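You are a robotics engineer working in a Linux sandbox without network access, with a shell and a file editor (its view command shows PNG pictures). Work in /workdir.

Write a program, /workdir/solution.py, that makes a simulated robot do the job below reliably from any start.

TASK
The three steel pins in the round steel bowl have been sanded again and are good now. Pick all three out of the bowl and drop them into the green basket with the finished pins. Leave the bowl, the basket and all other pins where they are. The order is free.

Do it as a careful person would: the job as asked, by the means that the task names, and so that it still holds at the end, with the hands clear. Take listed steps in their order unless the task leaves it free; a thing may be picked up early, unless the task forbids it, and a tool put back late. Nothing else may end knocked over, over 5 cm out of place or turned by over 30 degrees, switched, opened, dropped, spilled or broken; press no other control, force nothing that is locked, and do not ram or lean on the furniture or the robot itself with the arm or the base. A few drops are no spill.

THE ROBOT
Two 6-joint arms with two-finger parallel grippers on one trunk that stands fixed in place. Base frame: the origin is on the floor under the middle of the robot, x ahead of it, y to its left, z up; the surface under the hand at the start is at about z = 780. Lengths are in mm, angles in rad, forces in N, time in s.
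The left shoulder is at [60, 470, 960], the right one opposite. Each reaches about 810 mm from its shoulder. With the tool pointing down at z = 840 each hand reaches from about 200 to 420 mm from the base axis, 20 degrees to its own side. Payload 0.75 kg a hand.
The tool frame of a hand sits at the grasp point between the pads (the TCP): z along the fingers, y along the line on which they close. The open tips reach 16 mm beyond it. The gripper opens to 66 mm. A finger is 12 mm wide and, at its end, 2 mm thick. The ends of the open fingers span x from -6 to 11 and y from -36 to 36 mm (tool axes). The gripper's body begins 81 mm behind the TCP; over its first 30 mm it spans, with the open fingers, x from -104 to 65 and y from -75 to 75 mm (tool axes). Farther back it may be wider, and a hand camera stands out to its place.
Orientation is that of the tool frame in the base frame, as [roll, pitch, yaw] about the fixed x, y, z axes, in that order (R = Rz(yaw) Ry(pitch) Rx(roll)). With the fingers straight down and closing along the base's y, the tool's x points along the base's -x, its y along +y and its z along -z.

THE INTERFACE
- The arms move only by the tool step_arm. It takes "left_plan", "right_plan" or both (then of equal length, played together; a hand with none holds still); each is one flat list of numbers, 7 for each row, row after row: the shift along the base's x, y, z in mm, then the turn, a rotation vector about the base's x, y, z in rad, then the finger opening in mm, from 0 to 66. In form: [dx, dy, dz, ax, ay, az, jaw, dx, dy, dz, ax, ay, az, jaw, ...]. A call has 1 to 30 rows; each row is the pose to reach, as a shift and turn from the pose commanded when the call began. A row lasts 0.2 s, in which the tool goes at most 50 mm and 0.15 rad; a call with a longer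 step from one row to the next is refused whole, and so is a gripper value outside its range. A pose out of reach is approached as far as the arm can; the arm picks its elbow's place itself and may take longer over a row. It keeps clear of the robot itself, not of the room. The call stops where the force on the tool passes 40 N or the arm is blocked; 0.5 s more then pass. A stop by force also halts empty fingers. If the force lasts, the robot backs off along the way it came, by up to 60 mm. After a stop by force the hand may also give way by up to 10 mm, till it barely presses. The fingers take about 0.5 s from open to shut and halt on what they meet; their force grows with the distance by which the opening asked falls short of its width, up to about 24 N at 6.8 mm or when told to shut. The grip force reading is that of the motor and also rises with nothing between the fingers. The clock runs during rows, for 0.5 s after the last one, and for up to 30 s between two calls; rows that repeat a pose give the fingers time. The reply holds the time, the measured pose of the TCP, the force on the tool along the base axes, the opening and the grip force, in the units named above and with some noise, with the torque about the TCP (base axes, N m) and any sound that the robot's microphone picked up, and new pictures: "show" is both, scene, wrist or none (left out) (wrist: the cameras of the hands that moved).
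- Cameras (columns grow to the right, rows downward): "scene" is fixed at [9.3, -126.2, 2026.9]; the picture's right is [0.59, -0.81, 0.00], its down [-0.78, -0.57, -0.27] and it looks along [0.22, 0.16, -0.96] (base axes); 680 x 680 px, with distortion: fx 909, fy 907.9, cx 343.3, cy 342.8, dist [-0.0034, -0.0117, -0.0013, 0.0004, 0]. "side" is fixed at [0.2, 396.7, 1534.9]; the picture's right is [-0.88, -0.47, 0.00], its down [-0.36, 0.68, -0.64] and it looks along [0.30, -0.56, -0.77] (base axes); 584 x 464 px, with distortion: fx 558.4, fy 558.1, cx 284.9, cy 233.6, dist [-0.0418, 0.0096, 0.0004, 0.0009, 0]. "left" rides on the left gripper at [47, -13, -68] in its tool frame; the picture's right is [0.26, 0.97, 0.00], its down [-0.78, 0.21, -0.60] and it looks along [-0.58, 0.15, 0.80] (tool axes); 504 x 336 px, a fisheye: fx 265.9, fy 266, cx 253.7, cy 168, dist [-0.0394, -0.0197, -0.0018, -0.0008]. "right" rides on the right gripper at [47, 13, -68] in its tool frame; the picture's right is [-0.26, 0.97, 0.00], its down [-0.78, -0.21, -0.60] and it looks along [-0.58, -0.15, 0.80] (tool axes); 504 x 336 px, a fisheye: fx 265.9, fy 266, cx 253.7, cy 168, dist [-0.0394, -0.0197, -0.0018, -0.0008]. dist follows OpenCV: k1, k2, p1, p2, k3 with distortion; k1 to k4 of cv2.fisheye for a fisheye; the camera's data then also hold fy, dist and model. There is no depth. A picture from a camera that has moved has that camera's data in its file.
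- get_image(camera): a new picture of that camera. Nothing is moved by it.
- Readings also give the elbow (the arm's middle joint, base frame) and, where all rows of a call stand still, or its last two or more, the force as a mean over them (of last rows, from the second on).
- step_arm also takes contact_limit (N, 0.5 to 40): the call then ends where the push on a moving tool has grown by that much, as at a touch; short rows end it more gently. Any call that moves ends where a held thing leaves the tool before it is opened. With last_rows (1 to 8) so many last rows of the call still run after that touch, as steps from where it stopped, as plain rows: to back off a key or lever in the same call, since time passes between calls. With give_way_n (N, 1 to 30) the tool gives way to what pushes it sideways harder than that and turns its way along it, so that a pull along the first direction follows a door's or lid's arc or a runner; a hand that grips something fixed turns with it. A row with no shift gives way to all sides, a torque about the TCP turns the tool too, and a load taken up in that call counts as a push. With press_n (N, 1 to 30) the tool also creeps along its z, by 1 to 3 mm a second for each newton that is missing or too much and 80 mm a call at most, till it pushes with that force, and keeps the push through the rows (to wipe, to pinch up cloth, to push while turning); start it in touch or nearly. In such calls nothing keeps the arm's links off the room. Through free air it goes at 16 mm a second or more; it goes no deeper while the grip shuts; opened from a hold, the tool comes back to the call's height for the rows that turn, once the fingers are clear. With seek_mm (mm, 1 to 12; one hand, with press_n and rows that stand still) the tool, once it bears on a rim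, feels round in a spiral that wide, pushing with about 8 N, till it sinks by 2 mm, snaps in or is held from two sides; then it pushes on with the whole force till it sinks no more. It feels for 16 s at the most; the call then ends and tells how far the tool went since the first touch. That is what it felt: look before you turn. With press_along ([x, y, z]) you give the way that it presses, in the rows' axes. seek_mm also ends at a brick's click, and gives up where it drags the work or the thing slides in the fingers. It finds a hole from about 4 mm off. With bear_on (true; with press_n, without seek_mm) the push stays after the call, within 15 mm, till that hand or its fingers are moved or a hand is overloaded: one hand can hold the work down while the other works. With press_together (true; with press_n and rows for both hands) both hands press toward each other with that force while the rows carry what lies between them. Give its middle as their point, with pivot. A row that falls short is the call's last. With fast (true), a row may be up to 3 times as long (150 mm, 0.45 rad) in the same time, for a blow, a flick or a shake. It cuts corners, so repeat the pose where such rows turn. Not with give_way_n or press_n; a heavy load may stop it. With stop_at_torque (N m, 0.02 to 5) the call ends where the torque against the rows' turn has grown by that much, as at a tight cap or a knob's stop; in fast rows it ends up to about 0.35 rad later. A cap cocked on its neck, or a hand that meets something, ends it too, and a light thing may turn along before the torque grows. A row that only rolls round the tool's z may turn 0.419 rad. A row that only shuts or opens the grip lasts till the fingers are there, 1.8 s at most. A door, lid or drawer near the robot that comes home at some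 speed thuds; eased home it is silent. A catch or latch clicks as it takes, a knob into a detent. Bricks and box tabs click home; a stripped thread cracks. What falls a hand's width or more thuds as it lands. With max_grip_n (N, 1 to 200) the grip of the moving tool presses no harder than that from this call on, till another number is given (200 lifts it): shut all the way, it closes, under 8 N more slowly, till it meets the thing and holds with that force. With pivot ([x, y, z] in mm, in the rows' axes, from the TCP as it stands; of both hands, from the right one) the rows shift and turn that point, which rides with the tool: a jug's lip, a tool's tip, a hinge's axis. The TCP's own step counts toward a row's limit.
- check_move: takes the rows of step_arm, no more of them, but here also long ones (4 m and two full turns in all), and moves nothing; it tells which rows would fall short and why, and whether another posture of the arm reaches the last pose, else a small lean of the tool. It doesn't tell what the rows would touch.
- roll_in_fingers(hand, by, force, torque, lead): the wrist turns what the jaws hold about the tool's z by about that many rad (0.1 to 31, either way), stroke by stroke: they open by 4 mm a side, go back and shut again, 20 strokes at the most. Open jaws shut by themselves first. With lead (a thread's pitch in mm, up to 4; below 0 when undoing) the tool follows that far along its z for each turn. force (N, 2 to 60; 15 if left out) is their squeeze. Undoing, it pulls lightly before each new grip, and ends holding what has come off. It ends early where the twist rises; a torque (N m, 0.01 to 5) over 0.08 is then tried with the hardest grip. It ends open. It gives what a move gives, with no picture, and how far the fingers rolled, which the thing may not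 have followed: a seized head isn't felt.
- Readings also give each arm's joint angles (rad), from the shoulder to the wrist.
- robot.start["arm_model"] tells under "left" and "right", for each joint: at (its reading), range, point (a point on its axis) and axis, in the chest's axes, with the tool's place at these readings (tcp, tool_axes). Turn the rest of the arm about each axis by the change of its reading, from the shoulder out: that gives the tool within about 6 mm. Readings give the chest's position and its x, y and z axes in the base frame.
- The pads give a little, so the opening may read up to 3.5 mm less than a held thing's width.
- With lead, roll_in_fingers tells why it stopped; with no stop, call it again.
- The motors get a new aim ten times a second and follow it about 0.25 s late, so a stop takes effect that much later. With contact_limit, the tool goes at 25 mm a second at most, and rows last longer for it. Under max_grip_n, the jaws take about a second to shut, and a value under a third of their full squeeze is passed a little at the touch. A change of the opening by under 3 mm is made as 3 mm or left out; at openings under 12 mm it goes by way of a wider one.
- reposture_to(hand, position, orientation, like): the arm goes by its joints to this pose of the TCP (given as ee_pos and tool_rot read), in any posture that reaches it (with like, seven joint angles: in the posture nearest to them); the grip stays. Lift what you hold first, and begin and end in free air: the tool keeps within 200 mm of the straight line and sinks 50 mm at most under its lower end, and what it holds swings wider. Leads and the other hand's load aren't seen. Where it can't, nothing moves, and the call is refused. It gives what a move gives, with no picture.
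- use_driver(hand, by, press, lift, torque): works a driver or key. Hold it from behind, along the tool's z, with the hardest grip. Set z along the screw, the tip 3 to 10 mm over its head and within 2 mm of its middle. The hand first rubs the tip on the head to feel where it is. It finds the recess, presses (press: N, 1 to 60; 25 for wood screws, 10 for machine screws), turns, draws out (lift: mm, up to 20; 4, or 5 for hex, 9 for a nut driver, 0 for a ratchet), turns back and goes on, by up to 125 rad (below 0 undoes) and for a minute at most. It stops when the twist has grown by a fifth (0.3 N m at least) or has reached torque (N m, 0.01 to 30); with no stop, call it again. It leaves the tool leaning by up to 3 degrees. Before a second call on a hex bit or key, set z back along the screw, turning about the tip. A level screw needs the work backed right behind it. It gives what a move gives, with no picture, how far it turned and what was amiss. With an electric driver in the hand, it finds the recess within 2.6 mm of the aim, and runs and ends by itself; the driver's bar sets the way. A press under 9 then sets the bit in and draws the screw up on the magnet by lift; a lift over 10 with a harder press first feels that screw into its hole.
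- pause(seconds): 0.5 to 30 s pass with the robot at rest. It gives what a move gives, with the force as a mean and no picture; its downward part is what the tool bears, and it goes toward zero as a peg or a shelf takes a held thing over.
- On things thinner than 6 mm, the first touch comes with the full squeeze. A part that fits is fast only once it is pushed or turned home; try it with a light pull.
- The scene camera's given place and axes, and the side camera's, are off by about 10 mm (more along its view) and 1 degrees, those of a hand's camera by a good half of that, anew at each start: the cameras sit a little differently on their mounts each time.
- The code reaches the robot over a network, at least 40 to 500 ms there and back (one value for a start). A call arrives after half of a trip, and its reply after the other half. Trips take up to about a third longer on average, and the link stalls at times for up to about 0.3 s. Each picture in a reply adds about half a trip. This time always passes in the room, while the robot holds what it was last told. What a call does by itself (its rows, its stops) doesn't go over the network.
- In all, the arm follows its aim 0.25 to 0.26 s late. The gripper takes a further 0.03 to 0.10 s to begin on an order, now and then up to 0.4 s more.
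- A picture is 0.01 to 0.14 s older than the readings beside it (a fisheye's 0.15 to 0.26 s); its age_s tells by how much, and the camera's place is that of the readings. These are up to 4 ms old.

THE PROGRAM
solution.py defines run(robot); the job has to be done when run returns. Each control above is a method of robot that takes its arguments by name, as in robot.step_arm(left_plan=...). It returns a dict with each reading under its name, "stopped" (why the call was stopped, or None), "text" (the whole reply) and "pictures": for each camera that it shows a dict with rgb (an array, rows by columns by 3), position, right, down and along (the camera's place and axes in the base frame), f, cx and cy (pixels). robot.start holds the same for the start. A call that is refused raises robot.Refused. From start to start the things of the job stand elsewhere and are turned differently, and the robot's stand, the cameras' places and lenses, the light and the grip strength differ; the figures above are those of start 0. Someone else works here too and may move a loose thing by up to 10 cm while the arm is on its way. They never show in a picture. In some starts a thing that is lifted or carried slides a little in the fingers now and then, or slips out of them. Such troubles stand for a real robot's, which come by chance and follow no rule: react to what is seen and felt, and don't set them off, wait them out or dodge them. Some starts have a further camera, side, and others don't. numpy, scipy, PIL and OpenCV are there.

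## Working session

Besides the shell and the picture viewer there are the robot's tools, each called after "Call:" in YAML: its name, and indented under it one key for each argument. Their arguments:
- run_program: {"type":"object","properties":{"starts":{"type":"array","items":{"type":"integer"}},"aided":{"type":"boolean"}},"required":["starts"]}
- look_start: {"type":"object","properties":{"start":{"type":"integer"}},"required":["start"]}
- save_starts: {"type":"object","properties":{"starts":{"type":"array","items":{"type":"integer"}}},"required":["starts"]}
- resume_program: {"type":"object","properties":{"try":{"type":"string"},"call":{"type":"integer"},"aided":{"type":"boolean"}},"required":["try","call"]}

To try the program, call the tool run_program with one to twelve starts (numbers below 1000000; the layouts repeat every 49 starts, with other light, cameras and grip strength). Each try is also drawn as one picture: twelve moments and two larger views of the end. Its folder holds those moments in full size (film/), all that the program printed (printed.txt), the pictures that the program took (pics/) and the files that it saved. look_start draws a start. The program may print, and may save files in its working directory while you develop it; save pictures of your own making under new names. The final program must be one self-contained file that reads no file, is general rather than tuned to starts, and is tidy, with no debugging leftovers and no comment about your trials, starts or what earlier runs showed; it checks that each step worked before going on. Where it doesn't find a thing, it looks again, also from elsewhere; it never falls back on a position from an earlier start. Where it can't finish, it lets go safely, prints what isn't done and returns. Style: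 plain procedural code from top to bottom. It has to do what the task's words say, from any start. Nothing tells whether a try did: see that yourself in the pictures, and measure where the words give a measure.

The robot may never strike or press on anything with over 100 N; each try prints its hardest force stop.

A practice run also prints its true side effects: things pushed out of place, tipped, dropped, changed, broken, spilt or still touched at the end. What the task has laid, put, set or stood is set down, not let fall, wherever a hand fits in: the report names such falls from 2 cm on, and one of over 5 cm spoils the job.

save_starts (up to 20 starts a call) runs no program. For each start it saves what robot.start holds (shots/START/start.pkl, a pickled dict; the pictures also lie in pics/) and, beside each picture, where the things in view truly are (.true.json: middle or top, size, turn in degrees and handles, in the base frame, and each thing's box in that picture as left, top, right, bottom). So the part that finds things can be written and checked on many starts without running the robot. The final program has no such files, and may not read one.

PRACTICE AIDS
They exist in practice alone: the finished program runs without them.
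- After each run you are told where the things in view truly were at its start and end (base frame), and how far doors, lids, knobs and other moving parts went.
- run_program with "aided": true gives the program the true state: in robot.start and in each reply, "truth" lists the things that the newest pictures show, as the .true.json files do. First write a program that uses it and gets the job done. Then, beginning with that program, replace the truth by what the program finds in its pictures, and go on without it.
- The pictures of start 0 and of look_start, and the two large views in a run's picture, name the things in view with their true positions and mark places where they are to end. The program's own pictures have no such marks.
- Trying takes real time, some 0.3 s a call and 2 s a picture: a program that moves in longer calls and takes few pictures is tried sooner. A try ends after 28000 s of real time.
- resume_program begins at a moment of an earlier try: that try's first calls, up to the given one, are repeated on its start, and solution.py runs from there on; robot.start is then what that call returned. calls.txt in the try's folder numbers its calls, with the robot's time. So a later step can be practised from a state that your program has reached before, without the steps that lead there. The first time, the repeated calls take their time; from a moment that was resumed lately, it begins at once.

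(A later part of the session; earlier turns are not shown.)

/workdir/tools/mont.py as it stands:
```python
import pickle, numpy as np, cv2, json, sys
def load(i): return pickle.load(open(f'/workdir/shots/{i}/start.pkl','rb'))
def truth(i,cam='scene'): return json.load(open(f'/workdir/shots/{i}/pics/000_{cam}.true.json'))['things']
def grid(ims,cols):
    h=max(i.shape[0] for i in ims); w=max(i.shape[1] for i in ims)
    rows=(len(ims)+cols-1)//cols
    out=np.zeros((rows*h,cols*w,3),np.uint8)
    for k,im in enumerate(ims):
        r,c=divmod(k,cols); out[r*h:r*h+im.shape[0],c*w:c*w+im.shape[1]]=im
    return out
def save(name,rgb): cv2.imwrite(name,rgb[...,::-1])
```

View /workdir/view/bowls.png

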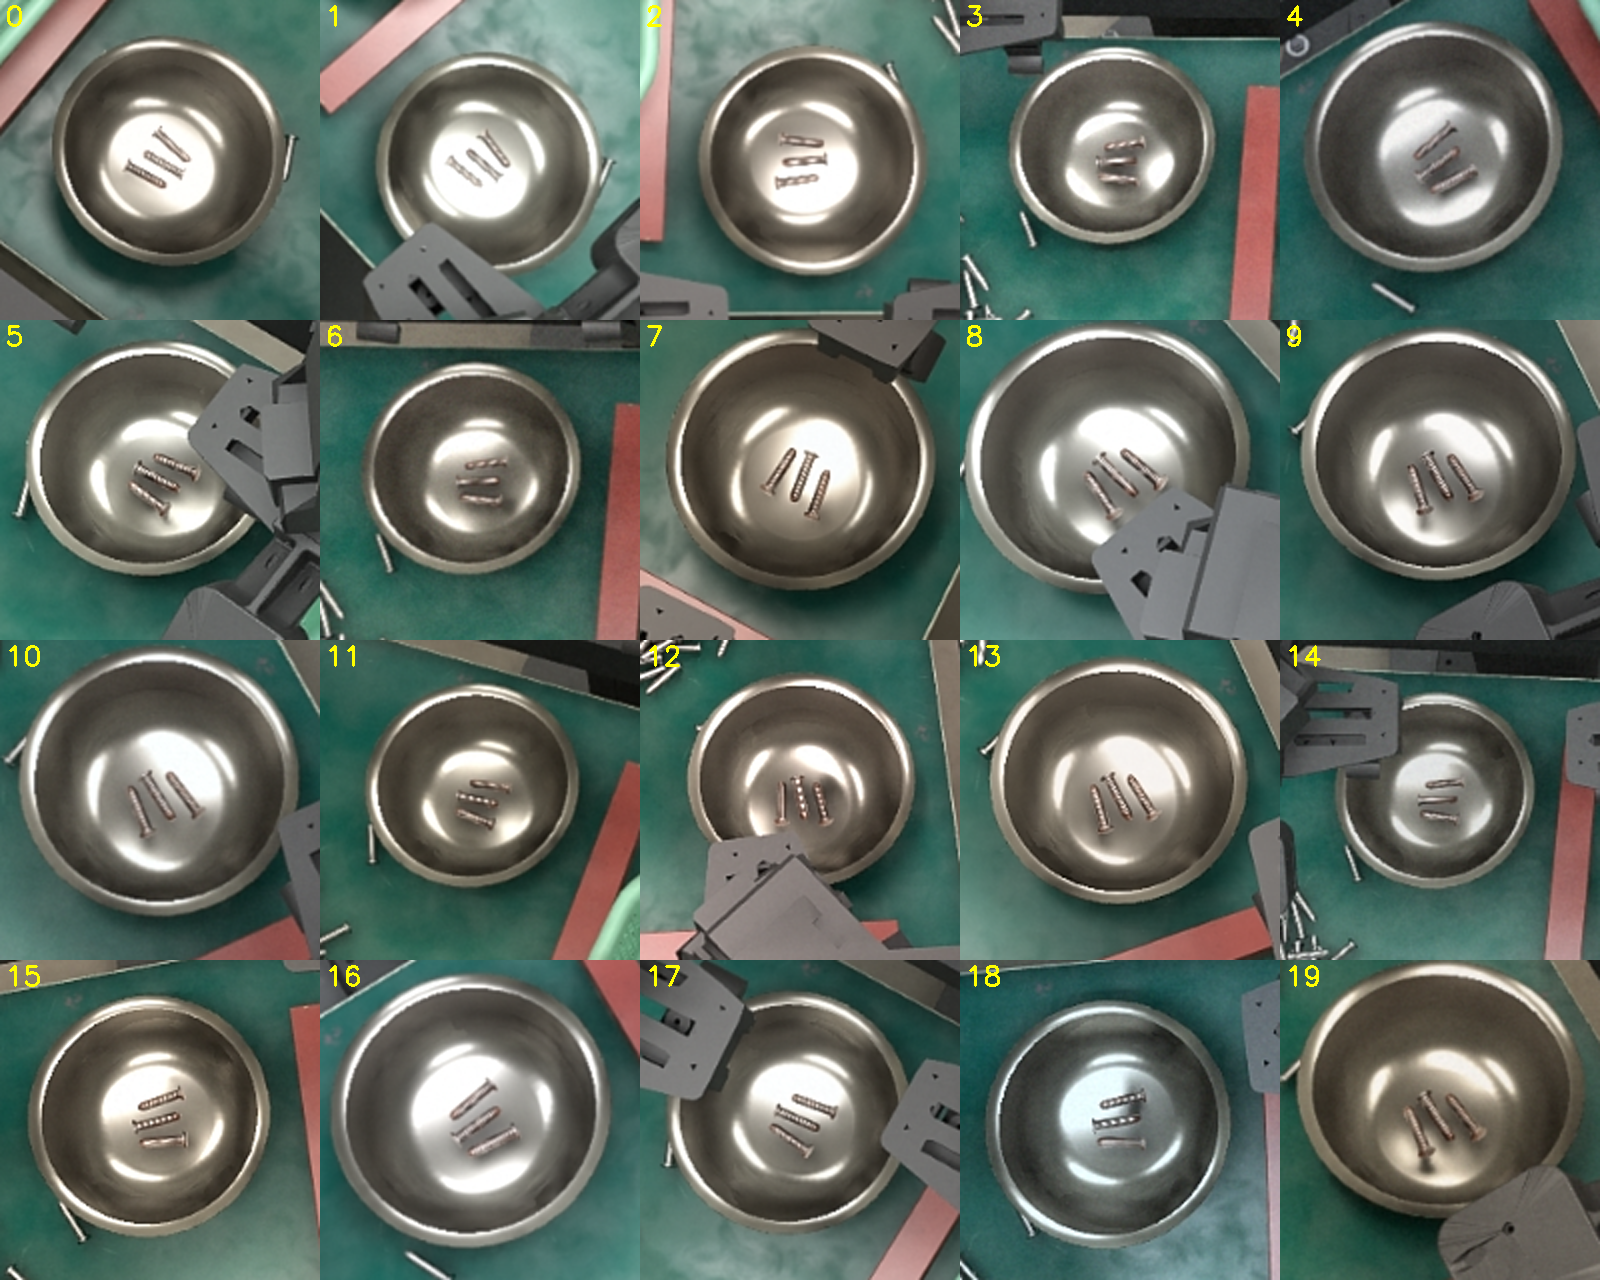

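View /workdir/view/wrists.png

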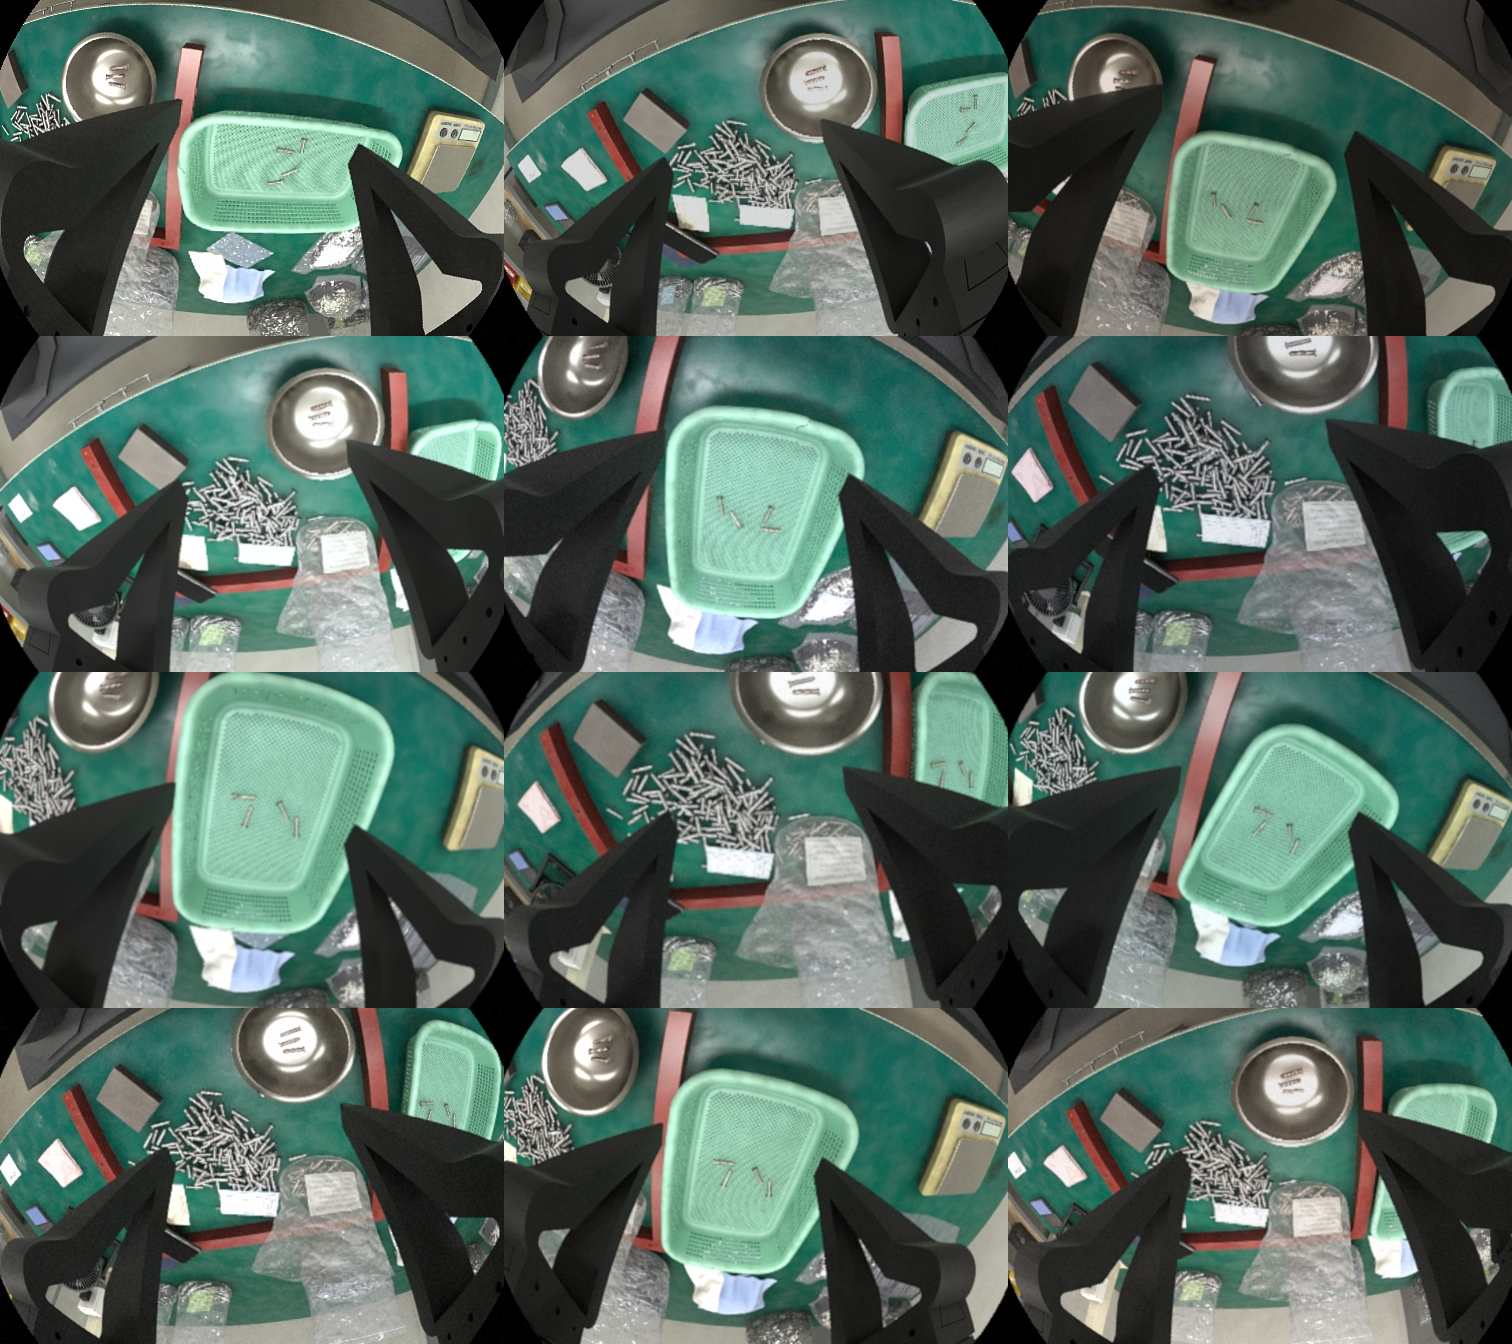

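```bash
cd /workdir; cat > tools/explib.py <<'E'
import numpy as np, pickle
from scipy.spatial.transform import Rotation as Rot
LOG=[]
def rot(r,h): return Rot.from_euler('xyz',r[h+'_tool_rot']).as_matrix()
def pos(r,h): return np.array(r[h+'_ee_pos'],float)
def frame(head,tilt=0.0,tdir=0.0):
    x=-np.array([np.cos(head),np.sin(head),0]); z=np.array([0,0,-1.]); R=np.c_[x,np.cross(z,x),z]
    ax=np.cross([0,0,-1.],[np.cos(tdir),np.sin(tdir),0])
    return Rot.from_rotvec(ax*tilt).as_matrix()@R
def step(robot,h,d,w=(0,0,0),jaw=66,n=None,hold=0,tag='',**k):
    d=np.array(d,float); w=np.array(w,float)
    if n is None: n=int(max(1,np.ceil(np.linalg.norm(d)/30),np.ceil(np.linalg.norm(w)/0.12)))
    rows=[]
    for i in list(range(1,n+1))+[n]*hold: rows+= list(d*i/n)+list(w*i/n)+[jaw]
    r=robot.step_arm(**{h+'_plan':[float(v) for v in rows]},**k)
    LOG.append((tag,h,d,w,r))
    print(tag,'d',d.round(1),'->',r[h+'_ee_pos'],r[h+'_tool_rot'],'F',r[h+'_contact_force'],'o',r[h+'_opening'],r[h+'_grip_force'],'t',r['t'],r['stopped'] or '')
    return r
def goto(robot,r,h,p,R,jaw=66,**k):
    return step(robot,h,np.array(p)-pos(r,h),Rot.from_matrix(R@rot(r,h).T).as_rotvec(),jaw,**k)
def dump(): pickle.dump(LOG,open('log.pkl','wb'))
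E
cat > tools/e1.py <<'E'
def run(robot):
    r=robot.start
    pins=[o for o in r['truth'] if o['name']=='rejected pin']
    c=np.mean([o['centre'] for o in pins],0)
    r=goto(robot,r,'left',[300,330,1060],frame(0),tag='left away')
    R=frame(np.pi/2)
    r=goto(robot,r,'right',[c[0],c[1],950],R,tag='above',show='both')
    print(r['text'])
    r=goto(robot,r,'right',[c[0],c[1],880],R,tag='880',jaw=40,show='wrist')
    r=goto(robot,r,'right',[c[0],c[1],840],R,tag='840',jaw=20,show='wrist')
    r=goto(robot,r,'right',[c[0],c[1],820],R,tag='820',jaw=14,show='both')
    for ax in range(3):
        for s in [1]*6+[-1]*10+[1]*4:
            d=np.zeros(3); d[ax]=s
            r=step(robot,'right',d,jaw=14,tag='s%d'%ax)
    r=step(robot,'right',[0,0,0],jaw=0,hold=2,tag='shut',show='wrist')
    r=step(robot,'right',[0,0,60],jaw=0,tag='up',show='both')
    dump()
E
cat tools/explib.py tools/e1.py > solution.py
```

```text
(no output)
```

Call:
run_program:
  starts: [0]
  aided: true

```text
start 0: the program ran to its end; ended at 65 s after 67 calls; force stops 0; side effects: none; picture: runs/002_start0/film.png
truly, at the start (base frame, mm): rejected pin middle [296.0, -102.0, 788.0], turned -82.0 degrees; green basket middle [371.0, 129.0, 817.0], turned 87.0 degrees; rejected pin middle [310.0, -107.0, 788.0], turned 95.0 degrees; rejected pin middle [324.0, -105.0, 788.0], turned -96.0 degrees; finished pin middle [351.0, 96.0, 787.0], turned 91.0 degrees; finished pin middle [366.0, 152.0, 787.0], turned 34.0 degrees; finished pin middle [379.0, 105.0, 787.0], turned 167.0 degrees; finished pin middle [387.0, 175.0, 787.0], turned -169.0 degrees; rough pin middle [389.0, -259.0, 795.0], turned -165.0 degrees; rough pin middle [393.0, -268.0, 796.0],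 turned -170.0 degrees; rough pin middle [415.0, -245.0, 800.0], turned -138.0 degrees; rough pin middle [357.0, -257.0, 788.0], turned -153.0 degrees; rough pin middle [403.0, -234.0, 793.0], turned 30.0 degrees; rough pin middle [409.0, -258.0, 793.0], turned -72.0 degrees; rough pin middle [422.0, -258.0, 797.0], turned -93.0 degrees; rough pin middle [352.0, -241.0, 784.0], turned 62.0 degrees
truly, at the end (base frame, mm): rejected pin middle [296.0, -102.0, 788.0], turned -82.0 degrees; green basket middle [371.0, 129.0, 817.0], turned 87.0 degrees; rejected pin middle [310.0, -107.0, 788.0], turned 95.0 degrees; rejected pin middle [324.0, -105.0, 788.0], turned -96.0 degrees; steel bowl middle [310.0, -105.0, 809.0], turned -90.0 degrees; rough pin middle [402.0, -212.0, 784.0], turned 36.0 degrees; rough pin middle [352.0, -241.0, 784.0], turned 62.0 degrees; rough pin middle [388.0, -236.0, 784.0], turned -9.0 degrees; rough pin middle [443.0, -180.0, 784.0], turned -47.0 degrees; rough pin middle [415.0, -216.0, 784.0], turned -160.0 degrees; rough pin middle [403.0, -234.0, 793.0], turned 30.0 degrees; rough pin middle [357.0, -257.0, 788.0], turned -153.0 degrees; rough pin middle [376.0, -254.0, 784.0], turned -32.0 degrees; rough pin middle [443.0, -202.0, 797.0], turned 99.0 degrees; rough pin middle [418.0, -227.0, 784.0], turned 7.0 degrees; rough pin middle [394.0, -246.0, 784.0], turned 0.0 degrees
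truly, parts that move: on-off key slides from 0 (shut) to 2 (open) mm: -0 at the start, -0 to -0 on the way, -0 at the end
129, -0.024, -1.569] F [0.3, 0.1, -1.8] o 14.0 0.1 t 44.0 
s1 d [0. 1. 0.] -> [308.8, -109.8, 809.1] [3.129, -0.024, -1.569] F [0.7, -0.4, 0.3] o 14.0 0.1 t 44.9 
s2 d [0. 0. 1.] -> [308.2, -109.3, 809.3] [3.129, -0.024, -1.569] F [-1.8, -3.3, -2.3] o 14.0 0.1 t 45.8 
s2 d [0. 0. 1.] -> [308.6, -108.7, 809.7] [3.131, -0.023, -1.569] F [-4.6, -6.8, -3.5] o 14.0 0.1 t 46.6 
s2 d [0. 0. 1.] -> [308.7, -108.5, 809.9] [3.131, -0.023, -1.569] F [-1.5, -3.1, -3.8] o 14.0 0.1 t 47.5 
s2 d [0. 0. 1.] -> [308.4, -108.9, 810.1] [3.129, -0.024, -1.569] F [-2.7, -3.7, -4.6] o 14.0 0.1 t 48.4 
s2 d [0. 0. 1.] -> [308.5, -108.6, 811.0] [3.13, -0.026, -1.569] F [-4.0, -5.5, -4.9] o 14.0 0.1 t 49.2 
s2 d [0. 0. 1.] -> [308.6, -108.3, 811.6] [3.128, -0.026, -1.569] F [-3.2, -5.7, -4.2] o 14.0 0.0 t 50.1 
s2 d [ 0.  0. -1.] -> [308.7, -108.1, 811.8] [3.13, -0.026, -1.569] F [-3.5, -5.8, -3.5] o 14.0 0.1 t 51.0 
s2 d [ 0.  0. -1.] -> [308.8, -107.9, 812.0] [3.13, -0.026, -1.569] F [-3.6, -5.1, -4.1] o 14.0 0.0 t 51.9 
s2 d [ 0.  0. -1.] -> [308.7, -107.7, 812.0] [3.13, -0.024, -1.569] F [-2.9, -3.7, 0.3] o 14.0 0.0 t 52.7 
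s2 d [ 0.  0. -1.] -> [309.1, -107.3, 812.1] [3.131, -0.023, -1.569] F [1.0, 0.8, 0.4] o 14.0 0.0 t 53.6 
s2 d [ 0.  0. -1.] -> [309.5, -107.1, 812.2] [3.131, -0.021, -1.569] F [-1.3, -2.3, 0.8] o 14.0 0.0 t 54.5 
s2 d [ 0.  0. -1.] -> [309.5, -107.0, 812.3] [3.131, -0.021, -1.569] F [-1.3, -0.9, 1.0] o 14.0 0.1 t 55.3 
s2 d [ 0.  0. -1.] -> [310.0, -106.3, 812.3] [3.135, -0.019, -1.569] F [-2.7, -3.1, 1.4] o 14.0 0.0 t 56.2 
s2 d [ 0.  0. -1.] -> [310.3, -106.1, 812.2] [3.137, -0.016, -1.569] F [-1.1, -2.3, 3.2] o 14.0 0.1 t 57.1 
s2 d [ 0.  0. -1.] -> [310.6, -105.7, 812.1] [3.137, -0.014, -1.569] F [-1.1, -1.7, 4.1] o 14.0 0.1 t 58.0 
s2 d [ 0.  0. -1.] -> [310.7, -105.1, 812.1] [3.138, -0.014, -1.569] F [1.8, 1.2, 3.1] o 14.0 0.2 t 58.8 
s2 d [0. 0. 1.] -> [310.6, -105.2, 811.9] [3.138, -0.014, -1.569] F [0.6, 1.6, 3.2] o 14.0 0.0 t 59.7 
s2 d [0. 0. 1.] -> [310.5, -105.2, 811.8] [3.138, -0.014, -1.569] F [1.2, 2.4, 1.1] o 14.0 0.1 t 60.6 
s2 d [0. 0. 1.] -> [310.5, -105.3, 811.8] [3.138, -0.014, -1.569] F [1.7, 2.3, -1.0] o 14.0 0.1 t 61.4 
s2 d [0. 0. 1.] -> [310.4, -105.3, 811.7] [3.137, -0.014, -1.569] F [0.3, 0.6, -1.0] o 14.0 0.0 t 62.3 
shut d [0. 0. 0.] -> [310.3, -105.5, 811.7] [3.137, -0.014, -1.569] F [2.9, 3.4, 0.2] o 0.0 19.2 t 63.8 
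up d [ 0.  0. 60.] -> [309.0, -107.8, 858.6] [3.121, -0.035, -1.567] F [0.3, -0.3, -6.9] o 0.0 19.4 t 64.9
```

```bash
cd /workdir; ls runs/002_start0 runs/002_start0/pics; head -75 runs/002_start0/printed.txt | cut -c1-200; head -5 runs/002_start0/calls.txt | cut -c1-300
python3 - <<'E'
import sys; sys.path.insert(0,'tools')
from mont import *
L=pickle.load(open('runs/002_start0/log.pkl','rb'))
ims=[]
for tag,h,d,w,r in L:
    if 'right' in r['pictures']:
        im=cv2.resize(r['pictures']['right']['rgb'],None,fx=1.6,fy=1.6,interpolation=cv2.INTER_CUBIC); cv2.putText(im,tag,(5,25),0,0.9,(255,255,0),2); ims.append(im)
save('view/a.png',grid(ims,2))
E
```

```text
runs/002_start0:
calls.txt
film
film.png
log.pkl
pics
printed.txt
solution.py

runs/002_start0/pics:
000_left.json
000_left.png
000_right.json
000_right.png
000_scene.json
000_scene.png
000_side.json
000_side.png
002_right.json
002_right.png
002_scene.json
002_scene.png
003_right.json
003_right.png
004_right.json
004_right.png
005_right.json
005_right.png
005_scene.json
005_scene.png
076_right.json
076_right.png
077_right.json
077_right.png
077_scene.json
077_scene.png
left away d [-32.3 207.6  20.7] -> [302.6, 326.6, 1061.8] [3.142, -0.002, -3.141] F [11.2, -7.8, 5.0] o 66.0 0.2 t 2.2 
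above d [ -31.2  137.6 -121.6] -> [307.9, -109.3, 949.5] [3.122, -0.005, -1.578] F [-7.9, -11.7, -0.7] o 66.0 0.0 t 5.8 
t: 5.8
left_ee_pos: [301.4, 328.7, 1060.6]
left_tool_rot: [3.14, -0.005, -3.138]
left_contact_force: [9.7, -6.9, 3.9]
left_torque: [0.07, -0.2, 0.04]
left_opening: 66.0
left_grip_force: 0.1
left_joint angles: [0.529, -0.258, 0.0, 1.845, 0.002, 1.56, 0.531]
left_elbow: [44.0, 480.0, 1264.8]
right_ee_pos: [307.9, -109.3, 949.5]
right_tool_rot: [3.122, -0.005, -1.578]
right_contact_force: [-7.9, -11.7, -0.7]
right_torque: [-0.29, 0.19, -0.02]
right_opening: 66.0
right_grip_force: 0.0
right_joint angles: [0.963, 0.319, 0.0, 1.51, 0.012, 1.326, -0.604]
right_elbow: [146.1, -346.1, 1226.0]
right joints allow a turn about the tool's z of: [3.665, -2.443]
chest position: [0.1, -0.0, 959.9]
chest axes: [[1.0, 0.0, 0.0], [0.0, 1.0, 0.0], [0.0, 0.0, 1.0]]
880 d [  2.1   4.6 -69.5] -> [310.7, -102.1, 885.2] [-3.14, 0.016, -1.566] F [1.5, 2.2, 4.7] o 40.0 0.0 t 7.3 
840 d [ -0.7  -2.6 -45.2] -> [308.9, -105.3, 840.9] [3.142, 0.002, -1.566] F [1.5, 1.9, 4.8] o 20.0 0.1 t 8.4 
820 d [  1.1   0.6 -20.9] -> [309.0, -106.5, 817.6] [3.14, -0.007, -1.569] F [2.8, 2.7, 5.3] o 14.0 0.0 t 9.9 
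s0 d [1. 0. 0.] -> [308.9, -106.6, 817.3] [3.14, -0.009, -1.569] F [-3.5, -3.0, 4.2] o 14.0 0.1 t 10.9 
s0 d [1. 0. 0.] -> [309.0, -106.4, 816.7] [3.138, -0.009, -1.569] F [-6.7, -9.8, 3.2] o 14.0 0.1 t 11.8 
s0 d [1. 0. 0.] -> [310.1, -106.3, 816.3] [3.14, -0.009, -1.571] F [-8.8, -11.7, 0.9] o 14.0 0.1 t 12.7 
s0 d [1. 0. 0.] -> [312.2, -106.3, 816.4] [3.14, -0.007, -1.571] F [-9.0, -11.2, 1.7] o 14.0 0.1 t 13.6 
s0 d [1. 0. 0.] -> [313.0, -105.6, 816.4] [3.14, -0.009, -1.571] F [-7.7, -11.4, 1.4] o 14.0 0.1 t 14.4 
s0 d [1. 0. 0.] -> [314.6, -105.0, 815.7] [3.14, -0.009, -1.571] F [-8.4, -11.5, 0.8] o 14.0 0.1 t 15.3 
s0 d [-1.  0.  0.] -> [314.8, -104.9, 815.7] [3.14, -0.009, -1.571] F [-7.9, -10.5, 2.3] o 14.0 0.1 t 16.2 
s0 d [-1.  0.  0.] -> [314.8, -104.9, 815.7] [3.14, -0.009, -1.571] F [-3.2, -5.3, 2.5] o 14.0 0.0 t 17.0 
s0 d [-1.  0.  0.] -> [314.6, -104.8, 815.6] [3.14, -0.009, -1.571] F [0.0, -0.5, 2.3] o 14.0 0.0 t 17.9 
s0 d [-1.  0.  0.] -> [314.5, -104.8, 815.5] [3.14, -0.009, -1.569] F [-0.9, -1.4, 1.8] o 14.0 0.1 t 18.8 
s0 d [-1.  0.  0.] -> [313.2, -104.0, 815.2] [3.14, -0.009, -1.569] F [2.8, 4.2, 2.8] o 14.0 0.0 t 19.6 
s0 d [-1.  0.  0.] -> [311.6, -104.5, 814.2] [3.136, -0.012, -1.571] F [4.1, 4.2, 2.1] o 14.0 0.1 t 20.5 
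s0 d [-1.  0.  0.] -> [309.9, -105.6, 812.8] [3.135, -0.016, -1.569] F [5.1, 5.7, 2.7] o 14.0 0.1 t 21.4 
s0 d [-1.  0.  0.] -> [308.9, -106.0, 812.2] [3.135, -0.018, -1.569] F [5.3, 6.2, 1.1] o 14.0 0.0 t 22.3 
s0 d [-1.  0.  0.] -> [307.7, -106.9, 811.0] [3.132, -0.019, -1.569] F [6.4, 7.3, 1.0] o 14.0 0.1 t 23.1 
s0 d [-1.  0.  0.] -> [306.9, -106.4, 810.9] [3.132, -0.019, -1.569] F [6.3, 6.6, 0.0] o 14.0 0.1 t 24.0 
s0 d [1. 0. 0.] -> [306.8, -106.4, 810.8] [3.132, -0.019, -1.569] F [3.4, 3.2, 0.2] o 14.0 0.0 t 24.9 
s0 d [1. 0. 0.] -> [306.8, -106.5, 810.8] [3.132, -0.019, -1.569] F [-0.3, 0.1, 1.5] o 14.0 0.0 t 25.7 
s0 d [1. 0. 0.] -> [306.9, -106.4, 810.8] [3.132, -0.019, -1.569] F [-3.8, -5.0, -0.2] o 14.0 0.1 t 26.6 
s0 d [1. 0. 0.] -> [308.1, -106.7, 811.2] [3.133, -0.018, -1.571] F [-6.1, -8.7, -0.4] o 14.0 0.1 t 27.5 
s1 d [0. 1. 0.] -> [308.9, -105.1, 812.6] [3.137, -0.014, -1.571] F [-7.7, -9.7, -0.9] o 14.0 0.1 t 28.4 
s1 d [0. 1. 0.] -> [310.2, -103.9, 813.9] [3.138, -0.012, -1.571] F [-5.9, -10.6, 0.4] o 14.0 0.2 t 29.2 
s1 d [0. 1. 0.] -> [310.3, -103.7, 814.1] [3.138, -0.012, -1.571] F [-6.8, -10.4, -0.2] o 14.0 0.2 t 30.1 
s1 d [0. 1. 0.] -> [310.6, -102.7, 814.9] [3.138, -0.01, -1.569] F [-7.5, -11.5, 0.7] o 14.0 0.1 t 31.0 
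s1 d [0. 1. 0.] -> [311.2, -101.7, 815.8] [3.14, -0.009, -1.569] F [-7.8, -11.7, 2.2] o 14.0 0.1 t 31.8 
s1 d [0. 1. 0.] -> [311.1, -100.9, 815.8] [3.14, -0.009, -1.569] F [-7.0, -12.1, 1.1] o 14.0 0.0 t 32.7 
s1 d [ 0. -1.  0.] -> [311.1, -100.7, 815.8] [3.14, -0.009, -1.569] F [-3.5, -6.5, 0.6] o 14.0 0.2 t 33.6 
s1 d [ 0. -1.  0.] -> [311.0, -100.7, 815.8] [3.14, -0.009, -1.569] F [-2.7, -5.4, 1.4] o 14.0 0.1 t 34.4 
s1 d [ 0. -1.  0.] -> [311.0, -100.7, 815.7] [3.14, -0.009, -1.569] F [2.5, 4.2, 2.9] o 14.0 0.1 t 35.3 
s1 d [ 0. -1.  0.] -> [310.9, -101.0, 815.5] [3.14, -0.011, -1.569] F [3.1, 4.3, 3.1] o 14.0 0.0 t 36.2 
s1 d [ 0. -1.  0.] -> [310.0, -102.0, 814.5] [3.138, -0.012, -1.569] F [2.8, 4.9, 3.4] o 14.0 0.0 t 37.0 
s1 d [ 0. -1.  0.] -> [309.4, -104.0, 813.2] [3.135, -0.016, -1.571] F [3.8, 6.5, 1.7] o 14.0 0.0 t 37.9 
s1 d [ 0. -1.  0.] -> [309.7, -105.1, 812.2] [3.135, -0.017, -1.571] F [1.7, 5.1, 1.0] o 14.0 0.0 t 38.8 
s1 d [ 0. -1.  0.] -> [309.8, -107.1, 811.1] [3.131, -0.021, -1.571] F [4.6, 9.0, 0.1] o 14.0 0.1 t 39.7 
s1 d [ 0. -1.  0.] -> [309.5, -107.9, 810.3] [3.131, -0.021, -1.571] F [4.7, 8.2, -0.7] o 14.0 0.1 t 40.5 
s1 d [ 0. -1.  0.] -> [308.8, -109.7, 809.2] [3.129, -0.024, -1.569] F [5.3, 10.5, -0.5] o 14.0 0.1 t 41.4 
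s1 d [0. 1. 0.] -> [308.7, -110.0, 808.9] [3.129, -0.026, -1.571] F [2.1, 2.6, -1.5] o 14.0 0.1 t 42.3 
s1 d [0. 1. 0.] -> [308.7, -110.0, 808.9] [3.129, -0.024, -1.571] F [0.3, 0.1, -1.5] o 14.0 0.1 t 43.1 
s1 d [0. 1. 0.] -> [308.7, -109.9, 809.0] [3.129, -0.024, -1.569] F [0.3, 0.1, -1.8] o 14.0 0.1 t 44.0 
s1 d [0. 1. 0.] -> [308.8, -109.8, 809.1] [3.129, -0.024, -1.569] F [0.7, -0.4, 0.3] o 14.0 0.1 t 44.9 
s2 d [0. 0. 1.] -> [308.2, -109.3, 809.3] [3.129, -0.024, -1.569] F [-1.8, -3.3, -2.3] o 14.0 0.1 t 45.8 
s2 d [0. 0. 1.] -> [308.6, -108.7, 809.7] [3.131, -0.023, -1.569] F [-4.6, -6.8, -3.5] o 14.0 0.1 t 46.6 
s2 d [0. 0. 1.] -> [308.7, -108.5, 809.9] [3.131, -0.023, -1.569] F [-1.5, -3.1, -3.8] o 14.0 0.1 t 47.5 
s2 d [0. 0. 1.] -> [308.4, -108.9, 810.1] [3.129, -0.024, -1.569] F [-2.7, -3.7, -4.6] o 14.0 0.1 t 48.4 
s2 d [0. 0. 1.] -> [308.5, -108.6, 811.0] [3.13, -0.026, -1.569] F [-4.0, -5.5, -4.9] o 14.0 0.1 t 49.2 
s2 d [0. 0. 1.] -> [308.6, -108.3, 811.6] [3.128, -0.026, -1.569] F [-3.2, -5.7, -4.2] o 14.0 0.0 t 50.1 
s2 d [ 0.  0. -1.] -> [308.7, -108.1, 811.8] [3.13, -0.026, -1.569] F [-3.5, -5.8, -3.5] o 14.0 0.1 t 51.0 
s2 d [ 0.  0. -1.] -> [308.8, -107.9, 812.0] [3.13, -0.026, -1.569] F [-3.6, -5.1, -4.1] o 14.0 0.0 t 51.9 
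s2 d [ 0.  0. -1.] -> [308.7, -107.7, 812.0] [3.13, -0.024, -1.569] F [-2.9, -3.7, 0.3] o 14.0 0.0 t 52.7 
s2 d [ 0.  0. -1.] -> [309.1, -107.3, 812.1] [3.131, -0.023, -1.569] F [1.0, 0.8, 0.4] o 14.0 0.0 t 53.6 
1 2.2 s step_arm
2 5.8 s step_arm
3 7.3 s step_arm
4 8.4 s step_arm
5 9.9 s step_arm
```

View /workdir/view/a.png

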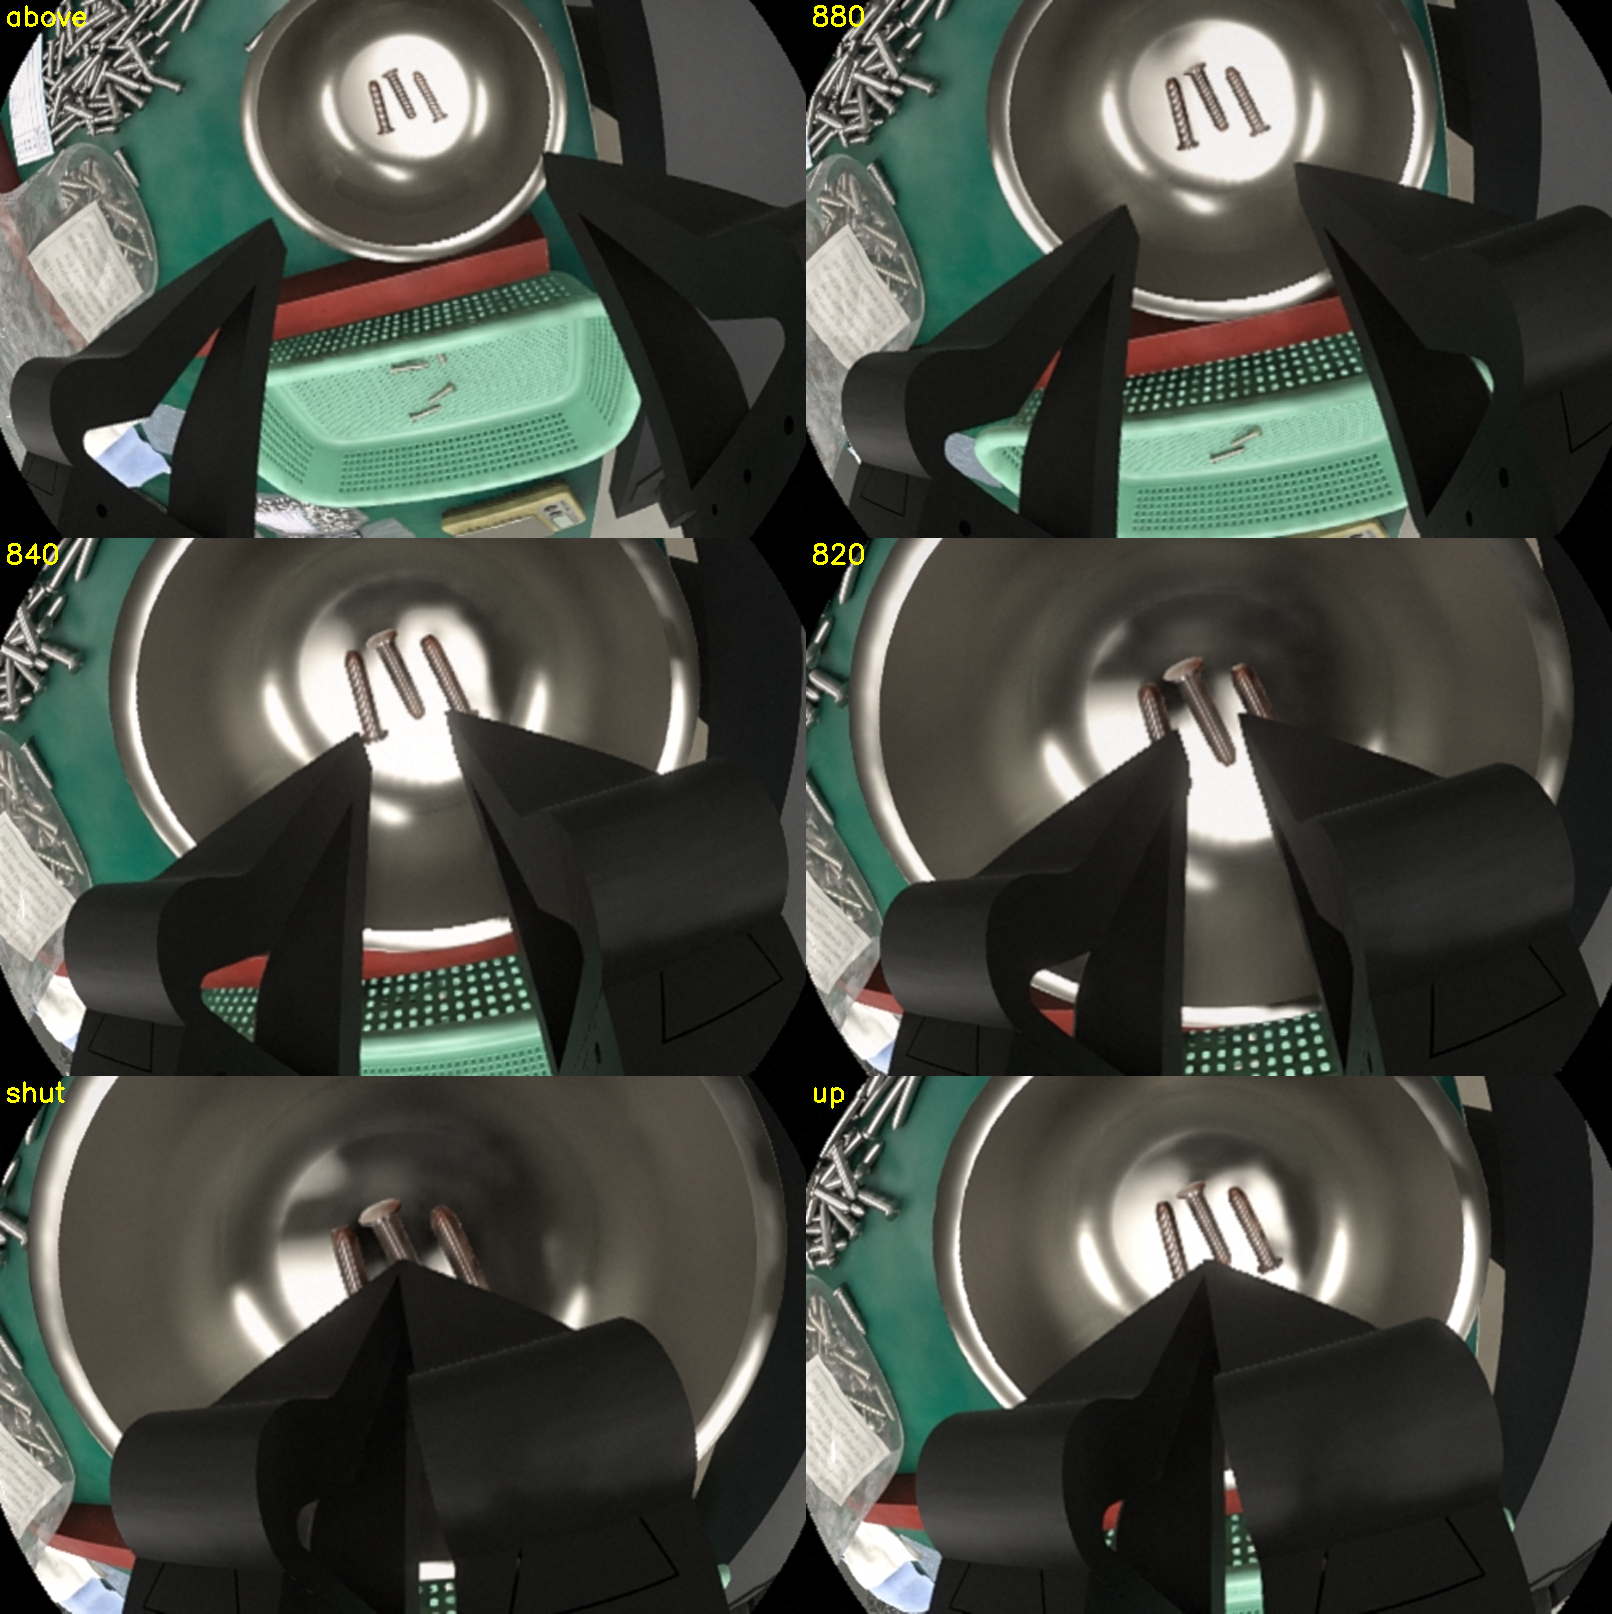

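```bash
cd /workdir; cat > tools/cam.py <<'E'
import numpy as np, cv2
from scipy.spatial.transform import Rotation as Rot
def axes(p): return np.array([p['right'],p['down'],p['along']],float).T
def proj_cam(p,X):
    X=np.asarray(X,float); k=np.asarray(p.get('dist',np.zeros(5)))
    if p.get('model')=='fisheye':
        r=np.hypot(X[...,0],X[...,1])+1e-9; th=np.arctan2(r,X[...,2]); t2=th*th
        s=th*(1+t2*(k[0]+t2*(k[1]+t2*(k[2]+t2*k[3]))))/r
        x,y=X[...,0]*s,X[...,1]*s
    else:
        a,b=X[...,0]/X[...,2],X[...,1]/X[...,2]; r2=a*a+b*b; s=1+r2*(k[0]+r2*(k[1]+r2*k[4]))
        x=a*s+2*k[2]*a*b+k[3]*(r2+2*a*a); y=b*s+k[2]*(r2+2*b*b)+2*k[3]*a*b
    return np.stack([p['cx']+p['f']*x,p['cy']+p.get('fy',p['f'])*y],-1)
def proj(p,P): return proj_cam(p,(np.asarray(P,float)-p['position'])@axes(p))
def ortho(p,c,z,half,res):
    g=np.arange(-half,half,res); X,Y=np.meshgrid(g+c[0],g+c[1]); uv=proj(p,np.stack([X,Y,np.full_like(X,z)],-1)).astype(np.float32)
    return cv2.remap(p['rgb'],uv[...,0],uv[...,1],cv2.INTER_CUBIC)
E
python3 - <<'E'
import sys; sys.path.insert(0,'tools')
from mont import *; from cam import *
ims=[]
for i in range(20):
    s=load(i)
    for h in ('left','right'):
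        p=s['pictures'][h]; R=Rot.from_euler('xyz',s[h+'_tool_rot']).as_matrix()
        c=R.T@(p['position']-s[h+'_ee_pos']); A=R.T@axes(p)
        if h=='right' : print(i,h,c.round(1),A[:,2].round(3),A[:,0].round(3),p['f'],p['cx'],p['cy'],p['dist'],p['rgb'].shape)
        if h=='right' and i<12:
            im=cv2.resize(p['rgb'],None,fx=2,fy=2,interpolation=cv2.INTER_CUBIC)
            im=(255*(im/255.)**0.6).astype(np.uint8)
            for y in (-33,33):
                for x in (-6,6,11):
                    u=proj_cam(p,(np.array([x,y,16])-c)@A)*2+0.5; cv2.circle(im,tuple(int(v) for v in u),3,(255,255,0),-1)
            ims.append(im[130:400,240:780])
save('view/a.png',grid(ims,3))
E
```

```text
0 right [ 46.7  12.6 -68.4] [-0.577 -0.152  0.803] [-0.254  0.967 -0.   ] 265.9 253.7 168.0 [-0.0394 -0.0197 -0.0018 -0.0008] (336, 504, 3)
1 right [ 46.6  13.1 -68.4] [-0.578 -0.152  0.802] [-0.256  0.967 -0.001] 265.9 253.7 168.0 [-0.0394 -0.0197 -0.0018 -0.0008] (336, 504, 3)
2 right [ 48.2  13.  -68.3] [-0.577 -0.155  0.802] [-0.258  0.966  0.001] 265.9 253.7 168.0 [-0.0394 -0.0197 -0.0018 -0.0008] (336, 504, 3)
3 right [ 47.7  12.1 -68. ] [-0.577 -0.153  0.802] [-0.256  0.967  0.   ] 265.9 253.7 168.0 [-0.0394 -0.0197 -0.0018 -0.0008] (336, 504, 3)
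4 right [ 48.6  13.  -68.3] [-0.578 -0.152  0.802] [-0.255  0.967 -0.001] 265.9 253.7 168.0 [-0.0394 -0.0197 -0.0018 -0.0008] (336, 504, 3)
5 right [ 48.4  12.4 -68.1] [-0.577 -0.153  0.802] [-0.254  0.967  0.002] 265.9 253.7 168.0 [-0.0394 -0.0197 -0.0018 -0.0008] (336, 504, 3)
6 right [ 47.5  13.1 -68.1] [-0.578 -0.153  0.802] [-0.256  0.967 -0.   ] 265.9 253.7 168.0 [-0.0394 -0.0197 -0.0018 -0.0008] (336, 504, 3)
7 right [ 47.7  13.3 -68.1] [-0.577 -0.154  0.802] [-0.259  0.966 -0.001] 265.9 253.7 168.0 [-0.0394 -0.0197 -0.0018 -0.0008] (336, 504, 3)
8 right [ 47.7  12.  -68.5] [-0.577 -0.152  0.803] [-0.255  0.967  0.   ] 265.9 253.7 168.0 [-0.0394 -0.0197 -0.0018 -0.0008] (336, 504, 3)
9 right [ 47.4  12.1 -68.3] [-0.578 -0.151  0.802] [-0.256  0.967 -0.002] 265.9 253.7 168.0 [-0.0394 -0.0197 -0.0018 -0.0008] (336, 504, 3)
10 right [ 48.4  12.7 -68.3] [-0.577 -0.153  0.803] [-0.257  0.966  0.   ] 265.9 253.7 168.0 [-0.0394 -0.0197 -0.0018 -0.0008] (336, 504, 3)
11 right [ 46.9  12.8 -68.3] [-0.576 -0.154  0.803] [-0.256  0.967  0.002] 265.9 253.7 168.0 [-0.0394 -0.0197 -0.0018 -0.0008] (336, 504, 3)
12 right [ 48.3  13.4 -68. ] [-0.577 -0.151  0.802] [-0.255  0.967 -0.001] 265.9 253.7 168.0 [-0.0394 -0.0197 -0.0018 -0.0008] (336, 504, 3)
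13 right [ 48.   12.5 -68.4] [-0.577 -0.153  0.802] [-0.255  0.967  0.001] 265.9 253.7 168.0 [-0.0394 -0.0197 -0.0018 -0.0008] (336, 504, 3)
14 right [ 48.2  13.4 -68.5] [-0.575 -0.154  0.803] [-0.257  0.967  0.002] 265.9 253.7 168.0 [-0.0394 -0.0197 -0.0018 -0.0008] (336, 504, 3)
15 right [ 47.9  12.3 -68.3] [-0.577 -0.153  0.803] [-0.255  0.967  0.   ] 265.9 253.7 168.0 [-0.0394 -0.0197 -0.0018 -0.0008] (336, 504, 3)
16 right [ 46.9  12.  -68.3] [-0.575 -0.154  0.804] [-0.255  0.967  0.002] 265.9 253.7 168.0 [-0.0394 -0.0197 -0.0018 -0.0008] (336, 504, 3)
17 right [ 47.2  13.4 -68.6] [-0.577 -0.153  0.802] [-0.256  0.967  0.001] 265.9 253.7 168.0 [-0.0394 -0.0197 -0.0018 -0.0008] (336, 504, 3)
18 right [ 48.2  12.7 -68.5] [-0.576 -0.154  0.802] [-0.254  0.967  0.003] 265.9 253.7 168.0 [-0.0394 -0.0197 -0.0018 -0.0008] (336, 504, 3)
19 right [ 46.9  12.1 -68.5] [-0.576 -0.153  0.803] [-0.256  0.967  0.001] 265.9 253.7 168.0 [-0.0394 -0.0197 -0.0018 -0.0008] (336, 504, 3)
```

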